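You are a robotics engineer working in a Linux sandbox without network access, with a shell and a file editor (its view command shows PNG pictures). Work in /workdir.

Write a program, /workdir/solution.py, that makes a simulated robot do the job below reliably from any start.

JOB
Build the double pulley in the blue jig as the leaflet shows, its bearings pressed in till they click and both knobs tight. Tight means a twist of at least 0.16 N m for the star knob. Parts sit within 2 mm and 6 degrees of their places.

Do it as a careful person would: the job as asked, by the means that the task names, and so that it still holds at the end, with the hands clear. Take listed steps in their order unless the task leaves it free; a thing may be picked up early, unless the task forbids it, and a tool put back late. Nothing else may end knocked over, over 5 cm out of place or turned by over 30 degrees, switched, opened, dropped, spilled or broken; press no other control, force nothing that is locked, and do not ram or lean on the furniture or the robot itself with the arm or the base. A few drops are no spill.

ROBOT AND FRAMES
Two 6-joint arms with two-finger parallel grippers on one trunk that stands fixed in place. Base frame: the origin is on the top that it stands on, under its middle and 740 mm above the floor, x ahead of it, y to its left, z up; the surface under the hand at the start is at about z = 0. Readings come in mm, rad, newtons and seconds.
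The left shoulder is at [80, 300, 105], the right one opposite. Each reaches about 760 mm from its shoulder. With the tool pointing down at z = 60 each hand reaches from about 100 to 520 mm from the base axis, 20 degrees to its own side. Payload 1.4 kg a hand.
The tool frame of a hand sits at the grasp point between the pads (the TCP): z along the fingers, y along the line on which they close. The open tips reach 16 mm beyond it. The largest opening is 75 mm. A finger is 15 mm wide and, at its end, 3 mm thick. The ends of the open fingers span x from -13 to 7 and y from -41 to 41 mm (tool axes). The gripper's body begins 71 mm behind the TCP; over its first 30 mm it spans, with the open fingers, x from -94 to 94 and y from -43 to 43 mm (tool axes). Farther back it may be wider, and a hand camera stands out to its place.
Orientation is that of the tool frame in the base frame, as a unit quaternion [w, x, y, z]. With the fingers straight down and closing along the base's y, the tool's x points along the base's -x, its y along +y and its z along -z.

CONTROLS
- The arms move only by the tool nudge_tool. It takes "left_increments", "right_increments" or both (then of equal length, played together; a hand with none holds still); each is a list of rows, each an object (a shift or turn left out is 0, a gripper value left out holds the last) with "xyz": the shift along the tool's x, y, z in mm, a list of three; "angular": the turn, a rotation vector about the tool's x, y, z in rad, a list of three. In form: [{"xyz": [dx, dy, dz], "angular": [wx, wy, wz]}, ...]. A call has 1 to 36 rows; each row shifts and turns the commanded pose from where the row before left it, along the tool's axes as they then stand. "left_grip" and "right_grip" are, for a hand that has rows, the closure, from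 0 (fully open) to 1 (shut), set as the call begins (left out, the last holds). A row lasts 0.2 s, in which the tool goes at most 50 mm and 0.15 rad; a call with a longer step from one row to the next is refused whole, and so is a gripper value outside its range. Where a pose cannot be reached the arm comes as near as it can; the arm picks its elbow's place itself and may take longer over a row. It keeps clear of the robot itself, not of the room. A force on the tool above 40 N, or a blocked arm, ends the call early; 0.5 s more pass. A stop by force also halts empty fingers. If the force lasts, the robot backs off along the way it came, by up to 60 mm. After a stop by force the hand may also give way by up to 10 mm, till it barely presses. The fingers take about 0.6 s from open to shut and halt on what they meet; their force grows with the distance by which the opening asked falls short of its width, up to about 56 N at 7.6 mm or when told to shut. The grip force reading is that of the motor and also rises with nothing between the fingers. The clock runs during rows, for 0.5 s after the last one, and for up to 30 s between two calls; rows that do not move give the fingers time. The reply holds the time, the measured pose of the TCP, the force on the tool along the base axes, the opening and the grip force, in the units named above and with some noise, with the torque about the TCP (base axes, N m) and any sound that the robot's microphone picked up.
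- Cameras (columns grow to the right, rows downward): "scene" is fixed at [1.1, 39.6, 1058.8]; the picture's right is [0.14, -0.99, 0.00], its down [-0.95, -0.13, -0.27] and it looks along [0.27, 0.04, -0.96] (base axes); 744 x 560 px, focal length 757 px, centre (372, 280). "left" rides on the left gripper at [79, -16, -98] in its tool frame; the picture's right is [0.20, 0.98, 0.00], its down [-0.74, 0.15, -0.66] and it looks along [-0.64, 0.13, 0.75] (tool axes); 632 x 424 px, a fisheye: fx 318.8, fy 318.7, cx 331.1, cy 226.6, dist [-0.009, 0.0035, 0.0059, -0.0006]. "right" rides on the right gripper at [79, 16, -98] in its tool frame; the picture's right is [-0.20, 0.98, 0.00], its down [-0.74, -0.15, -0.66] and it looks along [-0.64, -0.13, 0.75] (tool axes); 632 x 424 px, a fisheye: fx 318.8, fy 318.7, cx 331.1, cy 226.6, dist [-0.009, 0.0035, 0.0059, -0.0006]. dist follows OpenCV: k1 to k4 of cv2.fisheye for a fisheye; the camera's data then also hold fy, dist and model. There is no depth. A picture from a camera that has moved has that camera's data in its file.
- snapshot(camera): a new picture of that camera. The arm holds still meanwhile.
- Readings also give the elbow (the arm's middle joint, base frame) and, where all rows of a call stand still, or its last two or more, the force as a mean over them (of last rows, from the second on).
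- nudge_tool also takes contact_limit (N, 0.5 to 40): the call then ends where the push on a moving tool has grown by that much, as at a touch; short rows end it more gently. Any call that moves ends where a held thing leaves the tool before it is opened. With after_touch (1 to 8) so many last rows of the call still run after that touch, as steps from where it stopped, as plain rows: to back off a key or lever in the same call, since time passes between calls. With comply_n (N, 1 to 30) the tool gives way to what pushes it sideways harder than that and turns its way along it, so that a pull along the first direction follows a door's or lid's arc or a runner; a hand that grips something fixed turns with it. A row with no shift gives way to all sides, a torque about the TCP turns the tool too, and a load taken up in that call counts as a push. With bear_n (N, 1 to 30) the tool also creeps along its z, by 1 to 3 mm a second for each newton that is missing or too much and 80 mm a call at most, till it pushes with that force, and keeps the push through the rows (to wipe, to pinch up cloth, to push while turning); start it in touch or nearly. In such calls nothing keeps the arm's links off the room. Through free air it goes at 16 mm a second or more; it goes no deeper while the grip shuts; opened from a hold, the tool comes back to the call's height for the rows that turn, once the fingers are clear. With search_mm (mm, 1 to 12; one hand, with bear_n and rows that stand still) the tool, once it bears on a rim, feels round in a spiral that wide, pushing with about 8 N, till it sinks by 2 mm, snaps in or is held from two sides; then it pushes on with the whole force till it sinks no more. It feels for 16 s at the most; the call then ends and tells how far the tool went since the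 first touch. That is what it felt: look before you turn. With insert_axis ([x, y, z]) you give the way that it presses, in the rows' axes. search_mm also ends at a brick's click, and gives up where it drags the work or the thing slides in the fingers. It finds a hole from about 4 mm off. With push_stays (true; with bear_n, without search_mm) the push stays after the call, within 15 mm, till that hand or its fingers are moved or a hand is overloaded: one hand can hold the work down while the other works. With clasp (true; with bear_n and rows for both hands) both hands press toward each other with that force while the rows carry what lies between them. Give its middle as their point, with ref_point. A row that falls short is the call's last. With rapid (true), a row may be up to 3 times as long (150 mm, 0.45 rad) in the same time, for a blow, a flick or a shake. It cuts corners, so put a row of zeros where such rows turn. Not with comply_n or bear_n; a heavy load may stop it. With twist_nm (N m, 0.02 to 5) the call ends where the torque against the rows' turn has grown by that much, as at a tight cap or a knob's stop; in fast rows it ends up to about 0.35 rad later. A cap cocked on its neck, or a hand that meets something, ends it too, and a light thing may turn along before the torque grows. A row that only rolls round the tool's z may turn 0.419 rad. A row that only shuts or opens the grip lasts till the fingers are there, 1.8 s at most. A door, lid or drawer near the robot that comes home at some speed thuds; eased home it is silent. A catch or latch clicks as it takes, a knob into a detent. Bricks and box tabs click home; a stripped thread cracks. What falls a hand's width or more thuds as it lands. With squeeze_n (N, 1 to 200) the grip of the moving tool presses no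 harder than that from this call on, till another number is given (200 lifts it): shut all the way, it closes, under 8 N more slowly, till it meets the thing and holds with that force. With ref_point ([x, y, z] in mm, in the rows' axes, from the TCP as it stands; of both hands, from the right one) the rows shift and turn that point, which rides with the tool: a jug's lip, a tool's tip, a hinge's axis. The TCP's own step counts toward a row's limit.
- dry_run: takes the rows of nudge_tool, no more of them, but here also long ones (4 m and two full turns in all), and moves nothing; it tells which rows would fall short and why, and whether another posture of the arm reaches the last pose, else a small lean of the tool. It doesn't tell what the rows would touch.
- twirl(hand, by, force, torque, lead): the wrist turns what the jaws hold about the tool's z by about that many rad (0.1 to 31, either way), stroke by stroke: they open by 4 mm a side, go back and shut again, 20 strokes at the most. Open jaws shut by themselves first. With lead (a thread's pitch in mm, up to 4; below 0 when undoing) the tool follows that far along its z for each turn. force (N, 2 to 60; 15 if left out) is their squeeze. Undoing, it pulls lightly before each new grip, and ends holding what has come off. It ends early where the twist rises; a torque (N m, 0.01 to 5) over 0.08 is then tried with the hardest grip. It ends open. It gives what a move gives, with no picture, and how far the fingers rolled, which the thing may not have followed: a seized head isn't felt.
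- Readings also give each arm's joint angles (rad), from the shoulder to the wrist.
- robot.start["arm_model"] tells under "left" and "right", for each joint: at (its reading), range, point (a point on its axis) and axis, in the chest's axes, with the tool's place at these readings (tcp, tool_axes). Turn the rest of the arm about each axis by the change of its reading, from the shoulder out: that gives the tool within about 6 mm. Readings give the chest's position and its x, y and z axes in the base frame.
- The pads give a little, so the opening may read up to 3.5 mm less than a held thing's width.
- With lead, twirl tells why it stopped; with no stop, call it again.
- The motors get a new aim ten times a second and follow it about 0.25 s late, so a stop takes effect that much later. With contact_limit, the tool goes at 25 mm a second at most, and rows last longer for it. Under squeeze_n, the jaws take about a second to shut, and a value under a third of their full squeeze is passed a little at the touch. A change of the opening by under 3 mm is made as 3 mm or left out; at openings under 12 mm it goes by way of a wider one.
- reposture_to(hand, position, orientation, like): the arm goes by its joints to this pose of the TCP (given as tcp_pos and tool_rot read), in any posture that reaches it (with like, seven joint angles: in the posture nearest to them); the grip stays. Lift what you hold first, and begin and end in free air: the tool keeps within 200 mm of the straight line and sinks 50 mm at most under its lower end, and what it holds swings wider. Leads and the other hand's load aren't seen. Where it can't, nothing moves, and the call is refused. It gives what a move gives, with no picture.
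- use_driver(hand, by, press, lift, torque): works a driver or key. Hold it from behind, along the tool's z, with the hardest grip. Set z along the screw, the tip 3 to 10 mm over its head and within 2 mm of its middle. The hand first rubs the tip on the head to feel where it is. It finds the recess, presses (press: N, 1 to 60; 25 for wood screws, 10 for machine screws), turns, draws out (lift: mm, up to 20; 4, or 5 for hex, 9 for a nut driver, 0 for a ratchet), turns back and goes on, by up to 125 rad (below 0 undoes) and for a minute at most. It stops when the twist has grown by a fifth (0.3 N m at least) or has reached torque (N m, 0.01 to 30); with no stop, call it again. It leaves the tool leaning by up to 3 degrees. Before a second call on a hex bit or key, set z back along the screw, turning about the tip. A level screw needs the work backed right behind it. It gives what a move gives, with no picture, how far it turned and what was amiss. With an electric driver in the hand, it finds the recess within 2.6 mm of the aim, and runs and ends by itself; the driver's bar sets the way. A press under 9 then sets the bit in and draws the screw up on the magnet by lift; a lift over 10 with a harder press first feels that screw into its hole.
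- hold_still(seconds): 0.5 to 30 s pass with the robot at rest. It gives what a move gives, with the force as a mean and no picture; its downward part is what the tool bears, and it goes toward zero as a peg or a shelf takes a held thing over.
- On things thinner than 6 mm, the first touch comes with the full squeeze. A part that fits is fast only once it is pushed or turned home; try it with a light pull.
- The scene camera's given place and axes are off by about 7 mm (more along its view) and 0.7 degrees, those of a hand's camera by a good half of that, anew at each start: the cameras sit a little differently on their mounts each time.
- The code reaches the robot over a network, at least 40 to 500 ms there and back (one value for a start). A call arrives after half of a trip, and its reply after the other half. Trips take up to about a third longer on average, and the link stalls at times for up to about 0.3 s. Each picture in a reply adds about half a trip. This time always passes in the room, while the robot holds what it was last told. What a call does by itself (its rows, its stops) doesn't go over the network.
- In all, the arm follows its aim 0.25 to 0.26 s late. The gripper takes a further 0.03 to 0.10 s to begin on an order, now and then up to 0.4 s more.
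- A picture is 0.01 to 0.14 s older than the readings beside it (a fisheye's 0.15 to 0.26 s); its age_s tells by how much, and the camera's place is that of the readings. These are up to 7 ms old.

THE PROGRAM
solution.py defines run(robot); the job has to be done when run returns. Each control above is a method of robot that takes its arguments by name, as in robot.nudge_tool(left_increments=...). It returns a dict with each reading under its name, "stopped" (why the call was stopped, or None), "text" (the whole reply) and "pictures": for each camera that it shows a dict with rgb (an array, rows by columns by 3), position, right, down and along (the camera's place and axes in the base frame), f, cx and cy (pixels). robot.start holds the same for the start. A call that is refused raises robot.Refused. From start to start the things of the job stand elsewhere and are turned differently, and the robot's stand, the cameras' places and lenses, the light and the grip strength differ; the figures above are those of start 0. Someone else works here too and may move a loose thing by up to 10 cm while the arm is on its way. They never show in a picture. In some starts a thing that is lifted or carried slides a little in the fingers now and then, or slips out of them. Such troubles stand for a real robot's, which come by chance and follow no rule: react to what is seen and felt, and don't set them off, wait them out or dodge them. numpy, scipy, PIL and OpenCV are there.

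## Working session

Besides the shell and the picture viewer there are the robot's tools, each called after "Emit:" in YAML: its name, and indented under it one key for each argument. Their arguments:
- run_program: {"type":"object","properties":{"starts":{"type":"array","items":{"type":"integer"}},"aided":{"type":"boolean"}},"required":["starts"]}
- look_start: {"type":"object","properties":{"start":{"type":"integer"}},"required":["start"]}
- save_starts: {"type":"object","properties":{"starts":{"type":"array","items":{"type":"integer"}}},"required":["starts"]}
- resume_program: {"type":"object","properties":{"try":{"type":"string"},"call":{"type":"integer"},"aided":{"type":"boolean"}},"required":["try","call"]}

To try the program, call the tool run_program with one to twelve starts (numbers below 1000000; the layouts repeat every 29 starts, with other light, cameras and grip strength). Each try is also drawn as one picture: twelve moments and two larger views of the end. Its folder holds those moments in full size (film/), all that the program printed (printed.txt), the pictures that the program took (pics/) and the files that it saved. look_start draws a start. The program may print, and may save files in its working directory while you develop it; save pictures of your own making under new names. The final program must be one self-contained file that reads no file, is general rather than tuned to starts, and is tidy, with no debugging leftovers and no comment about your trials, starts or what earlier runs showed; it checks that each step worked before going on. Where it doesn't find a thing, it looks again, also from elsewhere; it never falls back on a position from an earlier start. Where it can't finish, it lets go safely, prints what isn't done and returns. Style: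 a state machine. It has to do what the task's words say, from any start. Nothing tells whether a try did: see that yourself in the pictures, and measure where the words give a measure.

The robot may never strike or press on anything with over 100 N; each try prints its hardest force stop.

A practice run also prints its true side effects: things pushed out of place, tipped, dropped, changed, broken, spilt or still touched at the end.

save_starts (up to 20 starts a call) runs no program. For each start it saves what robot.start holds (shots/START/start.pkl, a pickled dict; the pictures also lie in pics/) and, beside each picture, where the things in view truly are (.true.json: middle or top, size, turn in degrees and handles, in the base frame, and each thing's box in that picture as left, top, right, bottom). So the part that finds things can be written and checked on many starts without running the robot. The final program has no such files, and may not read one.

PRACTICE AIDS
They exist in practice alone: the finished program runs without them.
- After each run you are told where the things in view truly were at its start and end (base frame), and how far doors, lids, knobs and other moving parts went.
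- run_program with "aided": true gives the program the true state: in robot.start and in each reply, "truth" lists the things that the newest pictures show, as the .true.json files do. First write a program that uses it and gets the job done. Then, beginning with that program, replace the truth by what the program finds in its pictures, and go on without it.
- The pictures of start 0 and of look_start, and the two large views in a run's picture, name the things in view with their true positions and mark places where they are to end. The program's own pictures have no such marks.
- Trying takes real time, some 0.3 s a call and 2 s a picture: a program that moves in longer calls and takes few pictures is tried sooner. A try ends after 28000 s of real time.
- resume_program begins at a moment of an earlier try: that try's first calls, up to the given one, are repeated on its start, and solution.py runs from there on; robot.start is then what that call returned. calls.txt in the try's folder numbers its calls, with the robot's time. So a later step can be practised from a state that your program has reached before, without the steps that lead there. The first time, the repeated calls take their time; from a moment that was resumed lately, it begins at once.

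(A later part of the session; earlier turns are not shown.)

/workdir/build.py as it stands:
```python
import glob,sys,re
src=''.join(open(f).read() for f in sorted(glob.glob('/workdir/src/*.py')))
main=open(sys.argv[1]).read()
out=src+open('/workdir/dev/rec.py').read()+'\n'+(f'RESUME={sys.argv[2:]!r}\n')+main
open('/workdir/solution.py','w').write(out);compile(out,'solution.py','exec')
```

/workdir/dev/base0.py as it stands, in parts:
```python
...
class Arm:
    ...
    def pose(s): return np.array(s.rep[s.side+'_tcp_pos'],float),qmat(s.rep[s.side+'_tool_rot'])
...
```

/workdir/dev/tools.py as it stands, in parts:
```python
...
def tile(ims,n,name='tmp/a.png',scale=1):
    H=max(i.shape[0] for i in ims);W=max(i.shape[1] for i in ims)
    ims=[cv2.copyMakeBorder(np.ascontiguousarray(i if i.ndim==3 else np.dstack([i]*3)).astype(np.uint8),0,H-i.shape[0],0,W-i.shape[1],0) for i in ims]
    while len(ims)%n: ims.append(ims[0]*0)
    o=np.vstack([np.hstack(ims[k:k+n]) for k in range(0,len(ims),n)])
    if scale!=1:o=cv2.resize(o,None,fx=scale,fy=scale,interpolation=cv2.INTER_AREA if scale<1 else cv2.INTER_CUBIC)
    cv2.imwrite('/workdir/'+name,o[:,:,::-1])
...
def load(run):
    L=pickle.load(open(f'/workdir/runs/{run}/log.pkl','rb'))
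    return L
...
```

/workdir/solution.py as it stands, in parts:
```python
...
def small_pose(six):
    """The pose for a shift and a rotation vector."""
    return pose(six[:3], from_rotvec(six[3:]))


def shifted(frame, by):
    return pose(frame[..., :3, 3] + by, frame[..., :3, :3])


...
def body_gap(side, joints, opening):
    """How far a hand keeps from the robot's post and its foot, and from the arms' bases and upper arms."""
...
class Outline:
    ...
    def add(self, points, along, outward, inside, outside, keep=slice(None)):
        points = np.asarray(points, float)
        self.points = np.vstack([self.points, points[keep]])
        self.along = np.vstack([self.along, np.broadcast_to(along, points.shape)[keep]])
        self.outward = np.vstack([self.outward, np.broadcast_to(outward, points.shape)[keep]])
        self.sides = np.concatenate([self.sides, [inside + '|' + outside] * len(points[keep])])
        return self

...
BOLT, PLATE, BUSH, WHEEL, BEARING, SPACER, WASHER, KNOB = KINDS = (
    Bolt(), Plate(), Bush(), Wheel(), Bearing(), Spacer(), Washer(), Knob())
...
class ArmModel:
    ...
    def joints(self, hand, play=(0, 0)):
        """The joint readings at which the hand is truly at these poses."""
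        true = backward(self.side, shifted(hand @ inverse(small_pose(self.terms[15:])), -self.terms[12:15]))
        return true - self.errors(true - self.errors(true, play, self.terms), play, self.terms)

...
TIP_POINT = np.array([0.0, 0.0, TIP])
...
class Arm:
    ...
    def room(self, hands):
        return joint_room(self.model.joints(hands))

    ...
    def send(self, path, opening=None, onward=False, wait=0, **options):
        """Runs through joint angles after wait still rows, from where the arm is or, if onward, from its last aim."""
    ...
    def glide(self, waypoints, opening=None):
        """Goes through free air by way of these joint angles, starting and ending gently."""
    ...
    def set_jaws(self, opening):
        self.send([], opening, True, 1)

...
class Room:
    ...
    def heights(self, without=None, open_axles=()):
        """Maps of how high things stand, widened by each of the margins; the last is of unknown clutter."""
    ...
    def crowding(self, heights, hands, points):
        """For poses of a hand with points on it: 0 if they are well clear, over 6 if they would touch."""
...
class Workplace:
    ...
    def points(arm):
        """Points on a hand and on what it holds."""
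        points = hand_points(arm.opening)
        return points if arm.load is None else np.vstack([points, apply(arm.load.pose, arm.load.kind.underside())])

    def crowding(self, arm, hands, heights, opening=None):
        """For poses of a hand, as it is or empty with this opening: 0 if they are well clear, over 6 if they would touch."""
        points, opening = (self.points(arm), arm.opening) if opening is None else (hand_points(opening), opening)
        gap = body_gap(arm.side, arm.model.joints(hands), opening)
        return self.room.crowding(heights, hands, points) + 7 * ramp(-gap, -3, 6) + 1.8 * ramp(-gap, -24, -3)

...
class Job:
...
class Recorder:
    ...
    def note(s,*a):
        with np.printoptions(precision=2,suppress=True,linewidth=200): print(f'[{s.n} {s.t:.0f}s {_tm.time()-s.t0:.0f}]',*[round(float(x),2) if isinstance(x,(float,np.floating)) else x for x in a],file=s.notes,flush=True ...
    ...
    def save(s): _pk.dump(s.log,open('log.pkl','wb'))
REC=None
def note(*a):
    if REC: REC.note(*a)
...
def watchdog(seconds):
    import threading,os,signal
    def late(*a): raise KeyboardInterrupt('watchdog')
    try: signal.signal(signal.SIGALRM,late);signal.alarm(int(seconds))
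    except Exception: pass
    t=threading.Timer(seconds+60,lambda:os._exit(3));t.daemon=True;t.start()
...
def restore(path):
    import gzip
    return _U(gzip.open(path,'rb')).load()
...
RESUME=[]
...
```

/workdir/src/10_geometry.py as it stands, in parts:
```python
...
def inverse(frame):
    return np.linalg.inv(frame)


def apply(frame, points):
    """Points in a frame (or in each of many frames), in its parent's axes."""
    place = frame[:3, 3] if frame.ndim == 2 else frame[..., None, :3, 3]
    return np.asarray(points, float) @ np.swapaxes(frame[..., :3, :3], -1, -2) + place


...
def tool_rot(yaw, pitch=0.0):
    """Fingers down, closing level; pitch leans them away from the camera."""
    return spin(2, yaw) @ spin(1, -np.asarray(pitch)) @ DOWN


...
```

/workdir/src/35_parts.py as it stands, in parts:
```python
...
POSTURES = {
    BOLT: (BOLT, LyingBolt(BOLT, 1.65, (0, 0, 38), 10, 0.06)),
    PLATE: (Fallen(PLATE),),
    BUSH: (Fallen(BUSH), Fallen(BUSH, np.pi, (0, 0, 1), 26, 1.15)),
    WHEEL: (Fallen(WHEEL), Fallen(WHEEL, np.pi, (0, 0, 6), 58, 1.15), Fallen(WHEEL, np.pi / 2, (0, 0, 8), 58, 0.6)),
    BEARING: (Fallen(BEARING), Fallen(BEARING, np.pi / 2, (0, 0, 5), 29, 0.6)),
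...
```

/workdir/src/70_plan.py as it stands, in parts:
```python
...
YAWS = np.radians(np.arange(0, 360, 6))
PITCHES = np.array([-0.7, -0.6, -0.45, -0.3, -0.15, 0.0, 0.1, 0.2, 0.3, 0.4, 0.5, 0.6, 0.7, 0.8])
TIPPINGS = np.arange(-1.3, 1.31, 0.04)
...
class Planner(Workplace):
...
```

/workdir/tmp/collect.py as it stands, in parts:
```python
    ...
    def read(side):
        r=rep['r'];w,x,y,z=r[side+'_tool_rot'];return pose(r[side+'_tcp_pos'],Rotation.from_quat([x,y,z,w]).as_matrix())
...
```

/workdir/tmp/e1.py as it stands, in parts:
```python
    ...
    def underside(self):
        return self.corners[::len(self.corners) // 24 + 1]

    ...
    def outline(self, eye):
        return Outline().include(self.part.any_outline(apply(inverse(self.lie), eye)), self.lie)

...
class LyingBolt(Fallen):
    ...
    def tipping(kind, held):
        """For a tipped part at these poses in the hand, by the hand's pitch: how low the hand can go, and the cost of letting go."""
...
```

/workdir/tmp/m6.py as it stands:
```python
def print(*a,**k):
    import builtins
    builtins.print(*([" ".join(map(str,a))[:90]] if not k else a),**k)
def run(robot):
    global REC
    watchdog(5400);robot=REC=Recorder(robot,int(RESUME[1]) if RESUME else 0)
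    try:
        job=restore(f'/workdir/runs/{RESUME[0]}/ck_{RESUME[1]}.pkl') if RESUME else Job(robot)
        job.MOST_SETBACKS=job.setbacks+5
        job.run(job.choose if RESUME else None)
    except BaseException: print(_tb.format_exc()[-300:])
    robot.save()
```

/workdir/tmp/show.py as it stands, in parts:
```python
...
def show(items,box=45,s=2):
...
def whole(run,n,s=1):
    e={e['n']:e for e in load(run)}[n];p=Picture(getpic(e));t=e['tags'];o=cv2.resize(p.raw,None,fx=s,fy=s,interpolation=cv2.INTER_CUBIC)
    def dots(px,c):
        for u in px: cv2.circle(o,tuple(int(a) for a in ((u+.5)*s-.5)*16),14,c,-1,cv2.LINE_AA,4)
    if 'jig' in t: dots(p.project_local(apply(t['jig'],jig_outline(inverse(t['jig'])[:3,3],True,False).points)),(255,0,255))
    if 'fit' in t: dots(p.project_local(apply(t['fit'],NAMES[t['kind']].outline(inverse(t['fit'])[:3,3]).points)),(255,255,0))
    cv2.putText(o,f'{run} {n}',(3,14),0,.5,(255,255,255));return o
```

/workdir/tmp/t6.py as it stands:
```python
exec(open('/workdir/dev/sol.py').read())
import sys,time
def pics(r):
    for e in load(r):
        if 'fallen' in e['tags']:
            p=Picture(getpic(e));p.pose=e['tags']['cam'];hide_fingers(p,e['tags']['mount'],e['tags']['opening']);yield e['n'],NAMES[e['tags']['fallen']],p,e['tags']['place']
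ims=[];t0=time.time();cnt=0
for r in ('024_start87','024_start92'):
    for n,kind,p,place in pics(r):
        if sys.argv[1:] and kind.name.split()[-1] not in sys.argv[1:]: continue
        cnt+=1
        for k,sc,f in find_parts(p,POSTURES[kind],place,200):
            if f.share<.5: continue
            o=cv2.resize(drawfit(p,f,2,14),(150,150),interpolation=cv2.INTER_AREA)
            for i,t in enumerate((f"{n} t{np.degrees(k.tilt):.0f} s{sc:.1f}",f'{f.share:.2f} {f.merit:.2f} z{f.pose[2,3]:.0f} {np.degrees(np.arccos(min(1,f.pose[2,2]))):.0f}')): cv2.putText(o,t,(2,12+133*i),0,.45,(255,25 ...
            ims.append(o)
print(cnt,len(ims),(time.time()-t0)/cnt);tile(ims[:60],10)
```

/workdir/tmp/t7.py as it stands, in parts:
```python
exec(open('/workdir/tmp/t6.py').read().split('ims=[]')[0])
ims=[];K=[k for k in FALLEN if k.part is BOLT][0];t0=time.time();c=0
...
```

```bash
cd /workdir && cat dev/sol.py && grep -n "def drawfit" -A14 dev/off.py && cat tmp/m9.py && ls runs/024_start87 runs/024_start92 && cat tmp/n.sh
```

```text
exec(open('/workdir/dev/off.py').read());exec(open('/workdir/dev/rec.py').read())
def note(*a): print(*a)
17:def drawfit(p,f,s=1,box=None):
18-    o=cv2.resize(np.clip(p.rgb()*150,0,255).astype(np.uint8),None,fx=s,fy=s,interpolation=cv2.INTER_CUBIC)
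19-    px=p.project_local(apply(f.local,f.outline.points))
20-    for u,g in zip(px,f.good): cv2.circle(o,tuple(int(a) for a in ((u+.5)*s-.5)*16),16,(255,255,0) if g else (255,0,255),-1,cv2.LINE_AA,4)
21-    if box:
22-        c=px.mean(0);h=int(max(np.ptp(px,axis=0))/2+box)*s;c=(c*s).astype(int);o=cv2.copyMakeBorder(o,h,h,h,h,0)
23-        c=np.clip(c,0,[o.shape[1]-2*h,o.shape[0]-2*h]);o=o[c[1]:c[1]+2*h,c[0]:c[0]+2*h]
24-    return o
25-def hands(V):
26-    M={}
27-    for s in SIDES:
28-        P=[p for p in V if p.side==s]
29-        F=[fit_fingers(p,p.mount,75) for p in P[:5]]
30-        M[s]=pose(-np.median([f.x for f in F if f.share>.5],0))@P[0].mount
31-        for p in P: p.opening=p.rep[s+'_gripper_width'];hide_fingers(p,M[s],p.opening);p.hand=M[s]
TIPPINGS = np.arange(-1.3, 1.31, 0.05)
def tipping(corners,axis,within,width,held):
    hands = pose(rot=tool_rot(0.0, TIPPINGS))
    parts = hands @ held[..., None, :, :]
    touch = -apply(parts, corners)[..., 2].min(-1)
    points=hand_points(width+12)
    height = np.maximum(touch, (np.where(points[:,2]<-60,8,1)-apply(hands, points)[..., 2]).max(-1))
    tilt = np.arccos(np.clip(parts[..., 2, :3] @ axis, -1, 1))
    return height, 6*np.maximum(tilt-within,0)+tilt+(height-touch)/25, tilt, height-touch
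def shots(h,arm,kind,place):
    """pictures round the landing place; truth only aims the camera"""
    try:
        h.rise(arm);h.go_over(arm,arm.within_reach(arm.tucked(0.3)),75)
        REC.snapshot(camera='scene');T=[t for t in REC.truth if t['name']==kind.name];off=h.room.jig[:3,3]*0
        known=[t.pose[:3,3] for t in h.room.things if t.kind is kind]
        T=[t for t in T if all(norm(np.subtract(t['centre'],k)[:2])>32 for k in known)] or T
        t=min(T,key=lambda t:norm(np.subtract(t['centre'],place)[:2])) if T else None
        if t and norm(np.subtract(t['centre'],place)[:2])<250: place=np.array(t['centre'])*[1,1,0]
        place=np.array(place)*[1,1,0]
        for tips,pitches in ((150,(0,.2)),(88,(0,.3,-.4)),(40,(0,.5,-.45,.7))):
            p=RNG.choice(pitches);G=pose(place+(tips+16)*UP+np.r_[RNG.normal(0,tips/6,2),0],tool_rot(YAWS,p))
            c=h.strain(arm,G,5,h.room.heights(),60)+RNG.random(60)*.3
            if c.min()>3: continue
            G=G[c.argmin()];h.go_over(arm,h.above(arm,G),60)
            if tips<80: h.come_down(arm,G)
            pic=arm.look();tag(fallen=kind.name,cam=pic.pose,place=place,mount=arm.model.mount,opening=arm.opening)
        note('LANDED',kind.name,place,truths(kind.name,near=place))
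        th=Thing(kind,flat_pose(*place[:2]));h.room.built.append(th)
    except (Setback,ValueError,REC.Refused) as e: note('shots failed',e)
def run(robot):
    global REC,RNG
    watchdog(3000);robot=REC=Recorder(robot);RNG=np.random.default_rng(int(abs(robot.start['left_tcp_pos'][0]*10)))
    try:
        job=Job(robot);job.survey();h=job.hands;room=job.room
        seats={s[0].kind:s[0] for s in job.steps}
        for kind in (KNOB,BUSH,BOLT,WHEEL,BEARING,SPACER,WASHER,PLATE):
          for k,thing in enumerate(room.loose(kind)[:2]):
            arm=None
            try:
                grips,own=h.grips(kind);flip=k==0 and kind not in (PLATE,WASHER)
                corners=np.vstack([ring(kind.radius,0,12),ring(kind.radius,kind.height,12)]) if kind is not BOLT else np.vstack([ring(10,0,6),ring(5,51,6)])
                axis,within=(-UP,{KNOB:1.57,BUSH:1.1,WHEEL:1.15,BOLT:1.7}.get(kind,1.57))
                if flip: own=own*.2+tipping(corners,axis,within,kind.width,inverse(grips))[1].min(-1)
                C=np.array([own+h.pick_costs(a,thing,grips) for a in h.arms]);i=np.unravel_index(C.argmin(),C.shape);arm=h.arms[i[0]]
                job.move=Move(C.min(),arm,thing,grips[i[1:]],seats[kind],True);note('DO',kind.name,flip,C.min(),PITCHES[i[1]])
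                if job.approach()!=job.grip: continue
                job.grip();h.rise(arm)
                if flip:
                    height,cost,tilt,drop=tipping(corners,axis,within,kind.width,arm.load.pose);js=np.argsort(cost)[:3]
                    heights=room.heights();clear=room.bare_cells()&~heights.any(0)
                    space=cv2.distanceTransform(clear.astype(np.uint8),cv2.DIST_L2,5)[::5,::5]*4;cells=room.cells[::5,::5]
                    rank=(ramp(-space,-60,-20)*3+norm(cells-shoulder(arm.side)[:2])/600+10*(cells[...,0]<130)).ravel();ch=np.argsort(rank)[:80]
                    G=pose(np.column_stack([cells.reshape(-1,2)[ch],0*ch]))[:,None,None]@turned(YAWS[::4])[:,None]@pose(height[js,None]*UP,tool_rot(0.0,TIPPINGS[js]))
                    c=h.strain(arm,G,30,heights,kind.width+12)+rank[ch][:,None,None]+cost[js];j=np.unravel_index(c.argmin(),c.shape);G=G[j];j=js[j[2]]
                    note('TIP',c.min(),TIPPINGS[j],'tilt',tilt[j],'drop',drop[j],G[:3,3],arm.model.joints(G))
                    h.go_over(arm,h.above(arm,G,20));h.come_down(arm,shifted(G,12*UP));arm.sink(shifted(G,-3*UP));place=apply(arm.hand,TIP_POINT);h.let_go(arm)
                else:
                    amount=.25 if kind is PLATE else .6 if kind is WASHER else 1.0
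                    for _ in range(30):
                        G=shifted(arm.hand,np.r_[RNG.normal(0,14,2),5])@small_pose(np.r_[0,0,0,RNG.uniform(-1,1,3)*[amount/2,amount,.5]])
                        if arm.room(G)>.05 and body_gap(arm.side,arm.model.joints(G),60)>20 and apply(G,h.points(arm))[:,2].min()>65: arm.glide([arm.model.joints(G)]);break
                    place=apply(arm.hand,TIP_POINT);arm.load=None;arm.set_jaws(75)
                shots(h,arm,kind,place)
            except (Setback,ValueError,robot.Refused) as e:
                note('SETBACK',e,_tb.format_exc() if isinstance(e,ValueError) else '')
                try:
                    if arm: h.let_go(arm)
                except Setback: pass
    except BaseException: print(_tb.format_exc()[-400:])
    robot.save()
runs/024_start87:
calls.txt
film.png
log.pkl
notes.txt
printed.txt
solution.py

runs/024_start92:
calls.txt
film.png
log.pkl
notes.txt
printed.txt
solution.py
#!/bin/bash
# n.sh run from to [pattern]
awk -v a=$2 -v b=$3 '{n=substr($1,2)+0; if(n>=a&&n<=b) print}' /workdir/runs/$1/notes.txt | grep -v -E '\] (>>|CHECKPOINT|fly)|nudge_tool stops so far|snapshot stops so far' | grep -E "${4:-.}" | sed -E 's/^\[([0-9]+) [0-9]+s [0-9]+\]/\1/; s/ +/ /g; s/\[ /[/g; s/(\.[0-9])[0-9]/\1/g' | cut -c1-${W:-150}
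```

```bash
cd /workdir && python3 - <<'E'
s=open('tmp/t6.py').read()
s=s.replace("            o=cv2.resize(drawfit","            if not hasattr(f,'outline'): f.outline=k.outline(inverse(f.local)[:3,3]);f.good=np.ones(len(f.outline.points),bool)\n            o=cv2.resize(drawfit")
open('tmp/t6.py','w').write(s)
E
time python3 tmp/t6.py bolt knob bush
```

```text
21 26 0.8068697679610479
real	0m17.354s
user	0m15.066s
sys	0m2.472s
```

View /workdir/tmp/a.png

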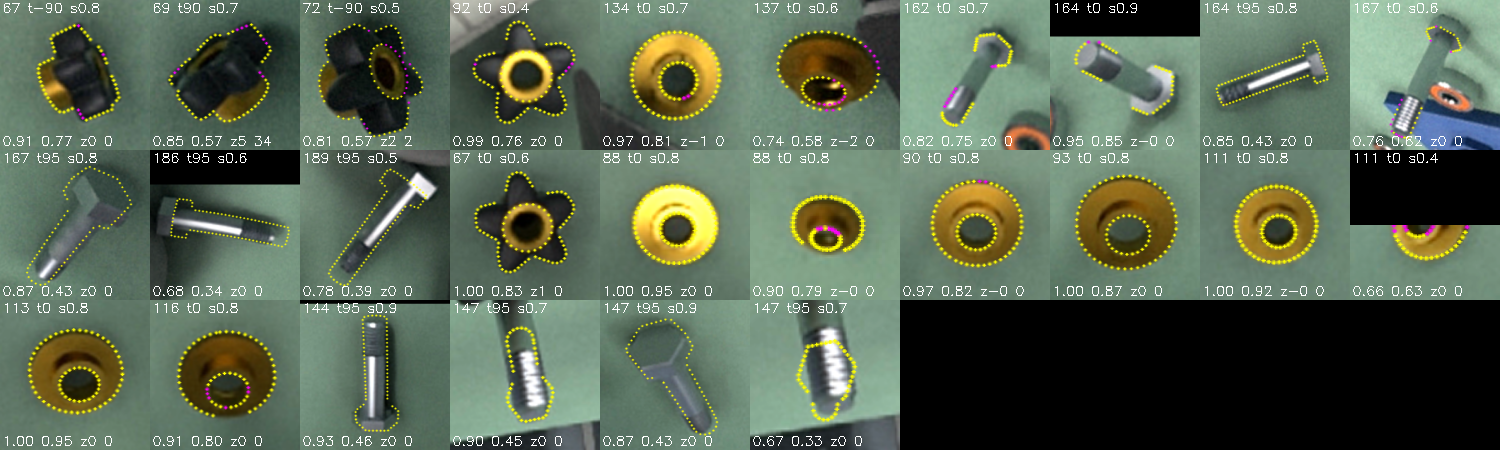

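```bash
cd /workdir && python3 tmp/t6.py wheel bearing spacer washer plate; cat > tmp/t8.py <<'E'
exec(open('/workdir/dev/sol.py').read())
for part,ks in POSTURES.items():
    for k in ks:
        if not k.tilt: continue
        grips,own=Planner.grips(k)
        h,c=Planner.tipping(k,inverse(grips))
        tot=own+c.min(-1)
        i=np.unravel_index(tot.argmin(),tot.shape);j=c[i].argmin()
        P=pose(rot=tool_rot(0.0,TIPPINGS[j]))@inverse(grips[i])
        touch=-apply(P,k.underside())[:,2].min()
        print(k.name,round(k.tilt,2),'pitch',PITCHES[i[0]],'yaw',round(np.degrees(YAWS[i[1]])),'tip',round(TIPPINGS[j],2),'cost',round(c[i].min(),2),'tilt',round(np.arccos((P@k.lie)[2,2]),2),'drop',round(h[i][j]-touch,1),'ok pitches',PITCHES[(np.where(np.isfinite(own),c.min(-1),9)<5).any(1)])
E
python3 tmp/t8.py
```

```text
52 71 0.5232517398320712
axle bolt 1.65 pitch 0.5 yaw 180 tip -1.1 cost 0.78 tilt 0.05 drop 18.3 ok pitches [-0.7  -0.6  -0.45 -0.3  -0.15  0.2   0.3   0.4   0.5   0.6   0.7   0.8 ]
flanged bush 3.14 pitch 0.7 yaw 174 tip -1.3 cost 3.86 tilt 1.14 drop 67.9 ok pitches [-0.7  0.7  0.8]
pulley wheel 3.14 pitch 0.7 yaw 6 tip -1.3 cost 3.19 tilt 1.14 drop 51.2 ok pitches [-0.7 -0.6  0.7  0.8]
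pulley wheel 1.57 pitch 0.2 yaw 180 tip -0.82 cost 0.59 tilt 0.55 drop 0.9 ok pitches [-0.7  -0.6  -0.45 -0.3  -0.15  0.    0.1   0.2   0.3   0.4   0.5   0.6   0.7   0.8 ]
ball bearing 1.57 pitch 0.2 yaw 180 tip -0.78 cost 0.82 tilt 0.59 drop 5.6 ok pitches [-0.7  -0.6  -0.45 -0.3  -0.15  0.    0.1   0.2   0.3   0.4   0.5   0.6   0.7   0.8 ]
spacer 1.57 pitch 0.3 yaw 180 tip -0.7 cost 0.57 tilt 0.57 drop 0.0 ok pitches [-0.7  -0.6  -0.45 -0.3  -0.15  0.    0.1   0.2   0.3   0.4   0.5   0.6   0.7   0.8 ]
star knob 3.14 pitch 0.4 yaw 144 tip -1.14 cost 3.34 tilt 1.6 drop 42.5 ok pitches [-0.7  -0.6  -0.45 -0.3   0.2   0.3   0.4   0.5   0.6   0.7   0.8 ]
star knob 1.06 pitch 0.2 yaw 180 tip -0.74 cost 0.12 tilt 0.12 drop 0.0 ok pitches [-0.7  -0.6  -0.45 -0.3  -0.15  0.    0.1   0.2   0.3   0.4   0.5   0.6   0.7   0.8 ]
star knob 1.57 pitch -0.45 yaw 0 tip 0.94 cost 0.75 tilt 0.18 drop 14.1 ok pitches [-0.7  -0.6  -0.45 -0.3  -0.15  0.    0.1   0.2   0.3   0.4   0.5   0.6   0.7   0.8 ]
star knob -1.57 pitch -0.45 yaw 180 tip 0.94 cost 0.77 tilt 0.18 drop 14.7 ok pitches [-0.7  -0.6  -0.45 -0.3  -0.15  0.    0.1   0.2   0.3   0.4   0.5   0.6   0.7   0.8 ]
```

View /workdir/tmp/a.png

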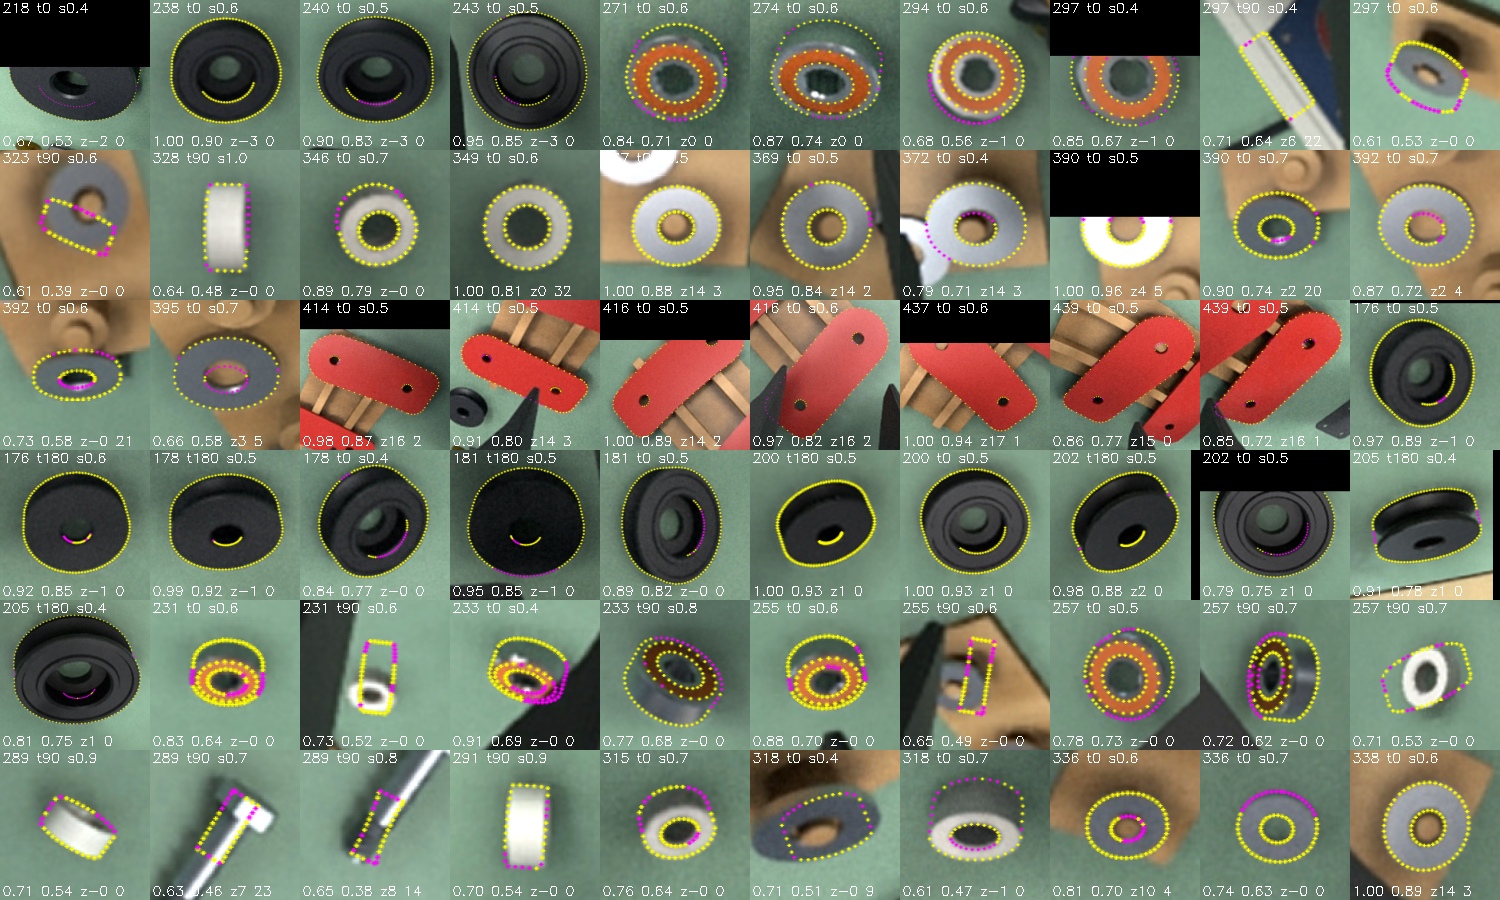

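```bash
cd /workdir && cat > tmp/m10.py <<'E'
_fly=Workplace.fly
DROPPED=set()
def fly(self,arm,target,opening=None):
    if arm.load is not None and arm.load.kind in KINDS and arm.load.kind.name not in DROPPED:
        kind=arm.load.kind;DROPPED.add(kind.name)
        rng=np.random.default_rng(int(abs(self.room.jig[0,3])*10)+KINDS.index(kind))
        amount=.15 if kind is PLATE else .5 if kind is WASHER else .9
        for _ in range(30):
            G=shifted(arm.hand,np.r_[rng.normal(0,16,2),0])@small_pose(np.r_[0,0,0,rng.uniform(-1,1,3)*[amount/2,amount,.5]])
            if arm.room(G)>.05 and body_gap(arm.side,arm.model.joints(G),75)>20 and apply(G,self.points(arm))[:,2].min()>62 and self.crowding(arm,G,self.room.heights(),75)<.5: arm.glide([arm.model.joints(G)]);break
        note('INJECT',kind.name,apply(arm.hand,TIP_POINT))
        arm.set_jaws(75);arm.set_jaws(0);arm.send([],None,True,1)
    return _fly(self,arm,target,opening)
Workplace.fly=fly
def run(robot):
    global REC
    watchdog(7000);robot=REC=Recorder(robot,int(RESUME[1]) if RESUME else 0)
    try:
        job=restore(f'/workdir/runs/{RESUME[0]}/ck_{RESUME[1]}.pkl') if RESUME else Job(robot)
        DROPPED.update(k.name for k in job.room.fallen)
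        job.MOST_SETBACKS=job.setbacks+18
        job.run(job.choose if RESUME else None)
    except BaseException: print(_tb.format_exc()[-300:],flush=True)
    robot.save()
E
sed -i 's/print(_tb.format_exc()\[-300:\])/print(_tb.format_exc()[-300:],flush=True)/' tmp/m6.py; python3 build.py tmp/m10.py && python3 -m pyflakes solution.py 2>&1 | head
```

```text
python3.13: No module named pyflakes
```

Emit:
run_program:
  starts: [116,121,122,125]
  aided: true

```text
start 116: the program ran to its end; ended at 588 s after 249 calls; force stops 0; side effects: none; picture: runs/025_start116/film.png
truly, at the start (base frame, mm): side plate middle [230.0, 337.0, 18.0], turned -96.0 degrees; side plate middle [320.0, 328.0, 18.0], turned -96.0 degrees; axle bolt middle [249.0, 55.0, 26.0], turned -92.0 degrees; flanged bush middle [433.0, 69.0, 5.0], turned 40.0 degrees; pulley wheel middle [149.0, -153.0, 8.0], turned 150.0 degrees; spacer middle [341.0, -191.0, 4.0], turned 0.0 degrees; washer middle [294.0, -293.0, 17.0], turned -104.0 degrees; axle bolt middle [204.0, 12.0, 26.0], turned 99.0 degrees; flanged bush middle [441.0, 179.0, 5.0], turned 34.0 degrees; pulley wheel middle [433.0, -302.0, 8.0], turned 25.0 degrees; spacer middle [200.0, -82.0, 4.0], turned 4.0 degrees; washer middle [344.0, -306.0, 17.0], turned -104.0 degrees; ball bearing middle [257.0, -6.0, 5.0], turned -35.0 degrees; star knob middle [209.0, 121.0, 11.0], turned -172.0 degrees; ball bearing middle [399.0, -145.0, 5.0], turned 36.0 degrees; star knob middle [407.0, -29.0, 11.0], turned -101.0 degrees
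truly, at the end (base frame, mm): side plate middle [230.0, 337.0, 18.0], turned -96.0 degrees; side plate middle [320.0, 328.0, 18.0], turned -96.0 degrees; axle bolt middle [300.0, 43.0, 15.0], turned 94.0 degrees; flanged bush middle [433.0, 69.0, 5.0], turned 40.0 degrees; pulley wheel middle [149.0, -153.0, 8.0], turned 150.0 degrees; spacer middle [341.0, -191.0, 4.0], turned 0.0 degrees; washer middle [294.0, -293.0, 17.0], turned -104.0 degrees; axle bolt middle [328.0, 65.0, 36.0], turned 90.0 degrees; flanged bush middle [441.0, 179.0, 5.0], turned 34.0 degrees; pulley wheel middle [433.0, -302.0, 8.0], turned 25.0 degrees; spacer middle [200.0, -82.0, 4.0], turned 4.0 degrees; washer middle [344.0, -306.0, 17.0], turned -104.0 degrees; ball bearing middle [257.0, -6.0, 5.0], turned -35.0 degrees; star knob middle [209.0, 121.0, 11.0], turned -172.0 degrees; ball bearing middle [399.0, -145.0, 5.0], turned 36.0 degrees; star knob middle [407.0, -29.0, 11.0], turned -101.0 degrees
Setback: the axle bolt slipped out of the left hand
Not done: axle bolt on the right, side plate, flanged bush on the left, flanged bush on the right, pulley wheel on the left, pulley wheel on the right, ball bearing on the left, ball bearing on the right, spacer on the left, spacer on the right, side plate, washer on the left, washer on the right, star knob on the left, star knob on the right

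start 121: the program ran to its end; ended at 1569 s after 902 calls; force stops 0; side effects: none; picture: runs/025_start121/film.png
truly, at the start (base frame, mm): side plate middle [295.0, 577.0, 18.0], turned -79.0 degrees; side plate middle [383.0, 594.0, 18.0], turned -79.0 degrees; axle bolt middle [115.0, 474.0, 26.0], turned -169.0 degrees; flanged bush middle [313.0, 466.0, 5.0], turned -30.0 degrees; pulley wheel middle [180.0, -82.0, 8.0], turned -87.0 degrees; spacer middle [298.0, -68.0, 4.0], turned 19.0 degrees; washer middle [303.0, -133.0, 17.0], turned -104.0 degrees; flanged bush middle [422.0, 419.0, 5.0], turned -22.0 degrees; pulley wheel middle [82.0, 112.0, 8.0], turned -37.0 degrees; spacer middle [412.0, -112.0, 4.0], turned -135.0 degrees; washer middle [353.0, -146.0, 17.0], turned -104.0 degrees; ball bearing middle [317.0, -6.0, 5.0], turned 140.0 degrees; star knob middle [264.0, 288.0, 11.0], turned 9.0 degrees; ball bearing middle [297.0, 86.0, 5.0], turned -95.0 degrees; star knob middle [228.0, 212.0, 11.0], turned 170.0 degrees; enamel mug middle [568.0, -305.0, 40.0], turned 50.0 degrees
truly, at the end (base frame, mm): side plate middle [328.0, 224.0, 48.0], turned -89.0 degrees; side plate middle [328.0, 225.0, 18.0], turned -90.0 degrees; axle bolt middle [328.0, 265.0, 36.0], turned 90.0 degrees; pulley wheel middle [328.0, 185.0, 30.0], turned -130.0 degrees; washer middle [328.0, 264.0, 51.0], turned -103.0 degrees; axle bolt middle [328.0, 185.0, 36.0], turned -32.0 degrees; pulley wheel middle [328.0, 264.0, 30.0], turned -18.0 degrees; washer middle [372.0, -128.0, 7.0], turned -73.0 degrees; star knob middle [264.0, 288.0, 11.0], turned 9.0 degrees; star knob middle [228.0, 212.0, 11.0], turned 170.0 degrees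; washer pegs middle [328.0, -139.0, 10.0], turned -104.0 degrees; plate rest middle [339.0, 585.0, 8.0], turned -79.0 degrees; pulley leaflet middle [604.0, 221.0, 133.0], turned -87.0 degrees; enamel mug middle [568.0, -305.0, 40.0], turned 50.0 degrees; hex key middle [548.0, -135.0, 3.0], turned -115.0 degrees; notebook middle [608.0, 575.0, 7.0], turned -84.0 degrees
Setback: the axle bolt slipped out of the left hand
Setback: the side plate slipped out of the left hand
Setback: the flanged bush slipped out of the left hand
Setback: the flanged bush does not show under the hand
Setback: the pulley wheel slipped out of the left hand
Setback: the ball bearing slipped out of the left hand
Setback: the spacer slipped out of the left hand
Setback: the washer slipped out of the left hand
solution.py:1327: RuntimeWarning: Mean of empty slice.
  return kind.tilt != 0 and self.flat[norm(self.cells - middle[:2]) < 8].mean() < 0.6
  ret = ret.dtype.type(ret / rcount)
Not done: washer on the right, star knob on the left, star knob on the right

start 122: the program ran to its end; ended at 561 s after 255 calls; force stops 0; side effects: none; picture: runs/025_start122/film.png
truly, at the start (base frame, mm): side plate middle [347.0, 312.0, 18.0], turned -88.0 degrees; side plate middle [437.0, 315.0, 18.0], turned -88.0 degrees; axle bolt middle [432.0, -40.0, 26.0], turned 48.0 degrees; flanged bush middle [413.0, 166.0, 5.0], turned -156.0 degrees; pulley wheel middle [421.0, 30.0, 8.0], turned 61.0 degrees; spacer middle [518.0, -253.0, 4.0], turned -165.0 degrees; washer middle [322.0, -274.0, 17.0], turned -83.0 degrees; axle bolt middle [233.0, 55.0, 26.0], turned -48.0 degrees; flanged bush middle [202.0, 169.0, 5.0], turned -55.0 degrees; pulley wheel middle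 [218.0, -380.0, 8.0], turned 14.0 degrees; spacer middle [294.0, -165.0, 4.0], turned -18.0 degrees; washer middle [373.0, -267.0, 17.0], turned -83.0 degrees; ball bearing middle [397.0, -412.0, 5.0], turned 62.0 degrees; star knob middle [85.0, 102.0, 11.0], turned 144.0 degrees; ball bearing middle [310.0, -392.0, 5.0], turned 49.0 degrees; star knob middle [325.0, 174.0, 11.0], turned -154.0 degrees
truly, at the end (base frame, mm): side plate middle [347.0, 312.0, 18.0], turned -88.0 degrees; side plate middle [437.0, 315.0, 18.0], turned -88.0 degrees; axle bolt middle [328.0, -15.0, 36.0], turned 90.0 degrees; flanged bush middle [413.0, 166.0, 5.0], turned -156.0 degrees; pulley wheel middle [421.0, 30.0, 8.0], turned 61.0 degrees; spacer middle [518.0, -253.0, 4.0], turned -165.0 degrees; washer middle [322.0, -274.0, 17.0], turned -83.0 degrees; axle bolt middle [279.0, 94.0, 14.0], turned 99.0 degrees; flanged bush middle [202.0, 169.0, 5.0], turned -55.0 degrees; pulley wheel middle [218.0, -380.0, 8.0], turned 14.0 degrees; spacer middle [294.0, -165.0, 4.0], turned -18.0 degrees; washer middle [373.0, -267.0, 17.0], turned -83.0 degrees; ball bearing middle [397.0, -412.0, 5.0], turned 62.0 degrees; star knob middle [85.0, 102.0, 11.0], turned 144.0 degrees; ball bearing middle [310.0, -392.0, 5.0], turned 49.0 degrees; star knob middle [325.0, 174.0, 11.0], turned -154.0 degrees
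Setback: the axle bolt slipped out of the left hand
Not done: axle bolt on the left, side plate, flanged bush on the left, flanged bush on the right, pulley wheel on the left, pulley wheel on the right, ball bearing on the left, ball bearing on the right, spacer on the left, spacer on the right, side plate, washer on the left, washer on the right, star knob on the left, star knob on the right

start 125: the program ran to its end; ended at 588 s after 297 calls; force stops 0; side effects: none; picture: runs/025_start125/film.png
truly, at the start (base frame, mm): side plate middle [177.0, 199.0, 18.0], turned -68.0 degrees; side plate middle [260.0, 234.0, 18.0], turned -68.0 degrees; axle bolt middle [229.0, -165.0, 26.0], turned 117.0 degrees; flanged bush middle [374.0, 192.0, 5.0], turned -18.0 degrees; pulley wheel middle [233.0, -270.0, 8.0], turned -177.0 degrees; spacer middle [421.0, -138.0, 4.0], turned 118.0 degrees; washer middle [204.0, -470.0, 17.0], turned -67.0 degrees; axle bolt middle [416.0, 101.0, 26.0], turned 80.0 degrees; flanged bush middle [435.0, -83.0, 5.0], turned -141.0 degrees; pulley wheel middle [209.0, 19.0, 8.0], turned 171.0 degrees; spacer middle [297.0, -296.0, 4.0], turned -84.0 degrees; washer middle [252.0, -450.0, 17.0], turned -67.0 degrees; ball bearing middle [360.0, -227.0, 5.0], turned -52.0 degrees; star knob middle [405.0, 30.0, 11.0], turned -176.0 degrees; ball bearing middle [414.0, -329.0, 5.0], turned -168.0 degrees; star knob middle [431.0, -264.0, 11.0], turned -75.0 degrees
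truly, at the end (base frame, mm): side plate middle [177.0, 199.0, 18.0], turned -68.0 degrees; side plate middle [260.0, 234.0, 18.0], turned -68.0 degrees; axle bolt middle [297.0, -141.0, 15.0], turned -74.0 degrees; flanged bush middle [374.0, 192.0, 5.0], turned -18.0 degrees; pulley wheel middle [233.0, -270.0, 8.0], turned -177.0 degrees; spacer middle [421.0, -138.0, 4.0], turned 118.0 degrees; washer middle [204.0, -470.0, 17.0], turned -67.0 degrees; axle bolt middle [328.0, -35.0, 36.0], turned 92.0 degrees; flanged bush middle [435.0, -83.0, 5.0], turned -141.0 degrees; pulley wheel middle [209.0, 19.0, 8.0], turned 171.0 degrees; spacer middle [297.0, -296.0, 4.0], turned -84.0 degrees; washer middle [252.0, -450.0, 17.0], turned -67.0 degrees; ball bearing middle [360.0, -227.0, 5.0], turned -52.0 degrees; star knob middle [405.0, 30.0, 11.0], turned -176.0 degrees; ball bearing middle [414.0, -329.0, 5.0], turned -168.0 degrees; star knob middle [431.0, -264.0, 11.0], turned -75.0 degrees
Setback: the axle bolt slipped out of the right hand
Setback: the grip on the axle bolt is 0 mm wide
Setback: the grip on the axle bolt is 4 mm wide
Setback: the grip on the axle bolt is 0 mm wide
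Not done: axle bolt on the right, side plate, flanged bush on the left, flanged bush on the right, pulley wheel on the left, pulley wheel on the right, ball bearing on the left, ball bearing on the right, spacer on the left, spacer on the right, side plate, washer on the left, washer on the right, star knob on the left, star knob on the right
```

```bash
cd /workdir; ls runs/025_start116 | head -30; W=170 tmp/n.sh 025_start125 60 140 'INJECT|DROP|fallen|DO|look_at|grasp|gripped|SETBACK|tip' | head -50; cat tmp/show.py
```

```text
calls.txt
ck_102.pkl
ck_105.pkl
ck_108.pkl
ck_112.pkl
ck_115.pkl
ck_118.pkl
ck_121.pkl
ck_124.pkl
ck_127.pkl
ck_130.pkl
ck_134.pkl
ck_137.pkl
ck_141.pkl
ck_144.pkl
ck_146.pkl
ck_149.pkl
ck_152.pkl
ck_154.pkl
ck_156.pkl
ck_159.pkl
ck_162.pkl
ck_165.pkl
ck_168.pkl
ck_172.pkl
ck_175.pkl
ck_178.pkl
ck_181.pkl
ck_184.pkl
ck_187.pkl
64 DO axle bolt on the left left 0.0 False [417.8 91.4] 0.0 pitch 0.0
67 look_at axle bolt 0.8 [0.0 0.0 -0.1]
69 look_at axle bolt 0.8 [0.9 -0.2 -1.9]
75 grasp off [-0.3 -0.3 -0.9] <416,101 z0-51 y80 t0>
76 gripped 8.3
103 fallen axle bolt 1.6 [527.9 -445.1 0. ] 1.0 0.6 0.3 0.2 <297,-141 z4-26 y-74 t90>
139 fallen axle bolt 1.6 [529.4 -441.9 0. ] 1.0 0.6 0.3 0.2 <297,-141 z4-26 y-74 t90>
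139 DO axle bolt on the right right 2.7 False [527.9 -445.1] 1.6 pitch 0.3
exec(open('/workdir/dev/sol.py').read())
def show(items,box=45,s=2):
    ims=[]
    for run,ns in items:
        L={e['n']:e for e in load(run)}
        for n in ns:
            e=L[n];p=Picture(getpic(e));t=e['tags'];o=cv2.resize(p.raw,None,fx=s,fy=s,interpolation=cv2.INTER_CUBIC);c=np.array([300,250])
            if 'fit' in t:
                k=NAMES[t['kind']];ol=k.outline(inverse(t['fit'])[:3,3]);px=p.project_local(apply(t['fit'],ol.points));c=px.mean(0)
                for u in px: cv2.circle(o,tuple(int(a) for a in ((u+.5)*s-.5)*16),14,(255,255,0),-1,cv2.LINE_AA,4)
            h=box*s;c=np.clip((c*s).astype(int),0,[o.shape[1],o.shape[0]]);o=cv2.copyMakeBorder(o,h,h,h,h,0)[c[1]:c[1]+2*h,c[0]:c[0]+2*h].copy()
            cv2.putText(o,str(n),(3,14),0,.5,(255,255,255));ims.append(o)
    return ims
if False:
    tile(show([('008_start7',[57,60,65]),('010_start7',[149,152,198,429,480]),('011_start7',[547,550,573,622,628,646,658])],60,2),5)
def whole(run,n,s=1):
    e={e['n']:e for e in load(run)}[n];p=Picture(getpic(e));t=e['tags'];o=cv2.resize(p.raw,None,fx=s,fy=s,interpolation=cv2.INTER_CUBIC)
    def dots(px,c):
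        for u in px: cv2.circle(o,tuple(int(a) for a in ((u+.5)*s-.5)*16),14,c,-1,cv2.LINE_AA,4)
    if 'jig' in t: dots(p.project_local(apply(t['jig'],jig_outline(inverse(t['jig'])[:3,3],True,False).points)),(255,0,255))
    if 'fit' in t: dots(p.project_local(apply(t['fit'],NAMES[t['kind']].outline(inverse(t['fit'])[:3,3]).points)),(255,255,0))
    cv2.putText(o,f'{run} {n}',(3,14),0,.5,(255,255,255));return o
```

```bash
cd /workdir && for r in 116 122 125 121; do echo == $r; W=150 tmp/n.sh 025_start$r 40 2000 'INJECT|DROP|SETBACK|tip |heard' | head -32; done; python3 - <<'E'
exec(open('tmp/show.py').read())
ims=[]
for r,lo,hi in (('025_start116',60,110),('025_start122',60,110),('025_start125',60,110)):
    L=[e['n'] for e in load(r) if e['name']=='snapshot' and 'jig' in e['tags'] and lo<e['n']<hi]
    print(L);ims.append(whole(r,L[-1]))
tile(ims,3,scale=.85)
E
```

```text
== 116
53 INJECT axle bolt [232.7 49.9 101.1]
54 robot: nudge_tool heard: thud
56 SETBACK the axle bolt slipped out of the left hand 
56 DROP axle bolt [232.1 49.5 101.7] <300,43 z2-28 y94 t90> <204,12 z0-51 y99 t0>
== 122
56 INJECT axle bolt [264.6 29.5 99.9]
59 SETBACK the axle bolt slipped out of the left hand 
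59 DROP axle bolt [265.2 29.4 100.9] <432,-40 z0-51 y48 t0> <279,94 z-4-31 y99 t78>
== 125
50 INJECT axle bolt [239.7 -187.6 100.0]
53 SETBACK the axle bolt slipped out of the right hand 
53 DROP axle bolt [240.5 -188.2 100.2] <297,-141 z4-26 y-74 t90> <416,101 z0-51 y80 t0>
156 SETBACK the grip on the axle bolt is 0 mm wide 
237 SETBACK the grip on the axle bolt is 4 mm wide 
256 SETBACK the grip on the axle bolt is 0 mm wide 
== 121
55 INJECT axle bolt [100.6 434.4 99.7]
56 robot: nudge_tool heard: thud
58 SETBACK the axle bolt slipped out of the left hand 
58 DROP axle bolt [100.1 434.0 100.0] <152,480 z-8-22 y82 t95> <159,279 z0-51 y-7 t0>
77 tip 1.5 [1.1 1.1] [0.8 1. ] [140. 560. 60.3]
185 INJECT side plate [251.7 573.9 81.0]
188 SETBACK the side plate slipped out of the left hand 
188 DROP side plate [251.8 574.0 82.4] <264,579 z16-19 y-98 t0> <383,593 z16-19 y-79 t0>
233 INJECT flanged bush [324.4 447.2 89.1]
236 SETBACK the flanged bush slipped out of the left hand 
236 DROP flanged bush [325.1 447.1 89.4] <332,447 z0-9 y-49 t0> <422,419 z0-9 y-22 t0>
275 SETBACK the flanged bush does not show under the hand 
324 INJECT pulley wheel [121.9 102.7 85.3]
327 SETBACK the pulley wheel slipped out of the left hand 
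327 DROP pulley wheel [122.1 102.1 85.4] <180,-82 z0-16 y-87 t0> <105,115 z0-16 y-48 t0>
411 INJECT ball bearing [317.1 88.2 89.2]
414 SETBACK the ball bearing slipped out of the left hand 
414 DROP ball bearing [316.8 88.3 90.0] <317,-6 z0-10 y140 t0> <286,88 z73-110 y-76 t46>
466 robot: nudge_tool heard: snap
556 robot: nudge_tool heard: snap
572 INJECT spacer [329.8 -68.5 84.7]
575 SETBACK the spacer slipped out of the left hand 
575 DROP spacer [330.2 -69.2 85.8 ] <288,-69 z0-8 y25 t0> <412,-112 z0-8 y-135 t0>
693 INJECT washer [424.2 -119.9 87.6]
696 SETBACK the washer slipped out of the left hand 
696 DROP washer [424.9 -120.7 89.5 ] <303,-133 z16-19 y-104 t0> <372,-128 z6-9 y-73 t1>
[81, 91]
[87, 97]
[81, 93]
```

View /workdir/tmp/a.png

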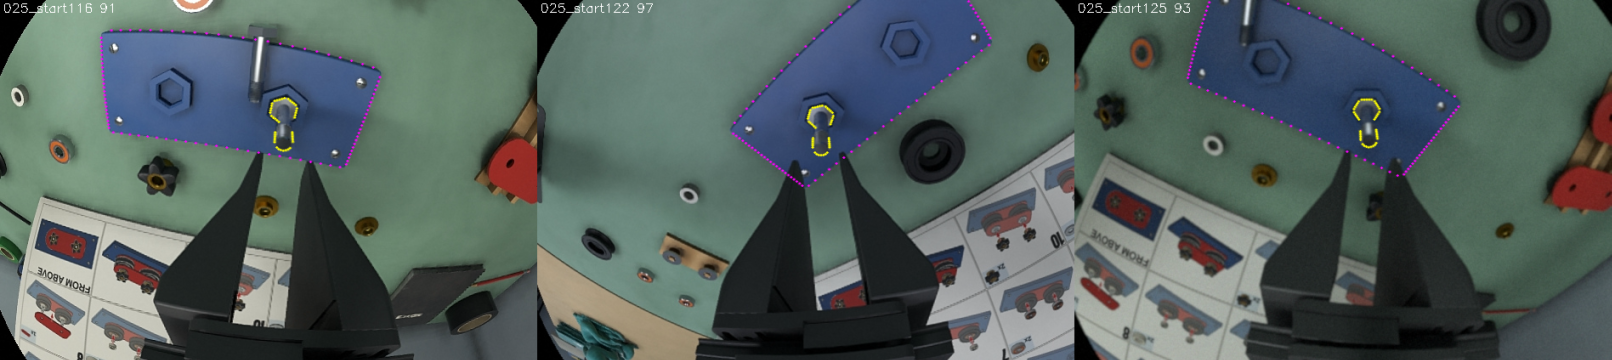

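```bash
cd /workdir && W=150 tmp/n.sh 025_start121 694 800 'fallen washer|DO|look_at|grasp|gripped|SETBACK|ghost' | head -20; W=150 tmp/n.sh 025_start121 266 290 'fallen|DO|look_at|grasp|gripped|SETBACK|ghost'| head; python3 - <<'E'
exec(open('tmp/show.py').read())
ims=[]
L=[e['n'] for e in load('025_start121') if e['name']=='snapshot' and 'scene' not in e['reply']['pictures'] and 696<e['n']<740]
print(L)
ims=[whole('025_start121',n) for n in L[:4]+[275]]
L=[e['n'] for e in load('025_start125') if e['name']=='snapshot' and 'fit' in e['tags'] and 139<e['n']<156]
ims.append(whole('025_start125',L[0]))
tile(ims,3,scale=.85)
E
```

```text
696 SETBACK the washer slipped out of the left hand 
701 fallen washer 0.0 [358.7 -131.0 16.9] 1.0 1.0 0.9 0.6 <372,-128 z6-9 y-73 t1>
704 fallen washer 0.0 [365.2 -132.9 15.5] 1.0 1.0 0.9 0.9 <372,-128 z6-9 y-73 t1>
707 fallen washer 0.0 [358.6 -131.9 22.8] 0.9 1.0 0.9 0.7 <372,-128 z6-9 y-73 t1>
707 DO washer on the left left 1.6 False [364.2 -131.5] 0.0 pitch 0.2
709 look_at washer 0.8 [-4.7 -0.9 0.1]
711 look_at washer 0.8 [0.4 1.0 0.0]
715 grasp off [0.1 -0.3 -0.2] <372,-128 z6-9 y-73 t1>
716 gripped 26.1
766 fallen washer 0.0 [680.3 -250.4 -1.2] 0.8 0.7 0.5 0.2 <372,-128 z6-9 y-73 t1>
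766 fallen washer 0.0 [733.1 -269.0 3.1] 0.9 0.6 0.4 0.1 <372,-128 z6-9 y-73 t1>
271 DO flanged bush on the right left 0.0 False [416.3 430.6] 0.0 pitch 0.0
273 look_at flanged bush 0.9 [3.8 -1.6 -0.3]
273 fallen flanged bush 0.0 [420.1 428.9 -0.3] 1.0 0.9 0.8 0.8 <422,419 z0-9 y-22 t0>
275 look_at flanged bush 0.0 [0. 0. 0.]
275 SETBACK the flanged bush does not show under the hand 
278 DO flanged bush on the right left 0.0 False [420.1 428.9] 0.0 pitch 0.0
280 look_at flanged bush 0.0 [0. 0. 0.]
280 fallen flanged bush 0.0 [456.6 489.6 -0.2] 1.0 1.0 0.7 0.7 <464,475 z0-9 y-22 t0>
280 DO flanged bush on the right left 0.0 False [456.6 489.6] 0.0 pitch 0.0
282 look_at flanged bush 1.0 [0.8 -0.0 -0.3]
[701, 704, 707, 709, 711, 717, 721, 732, 736, 739]
```

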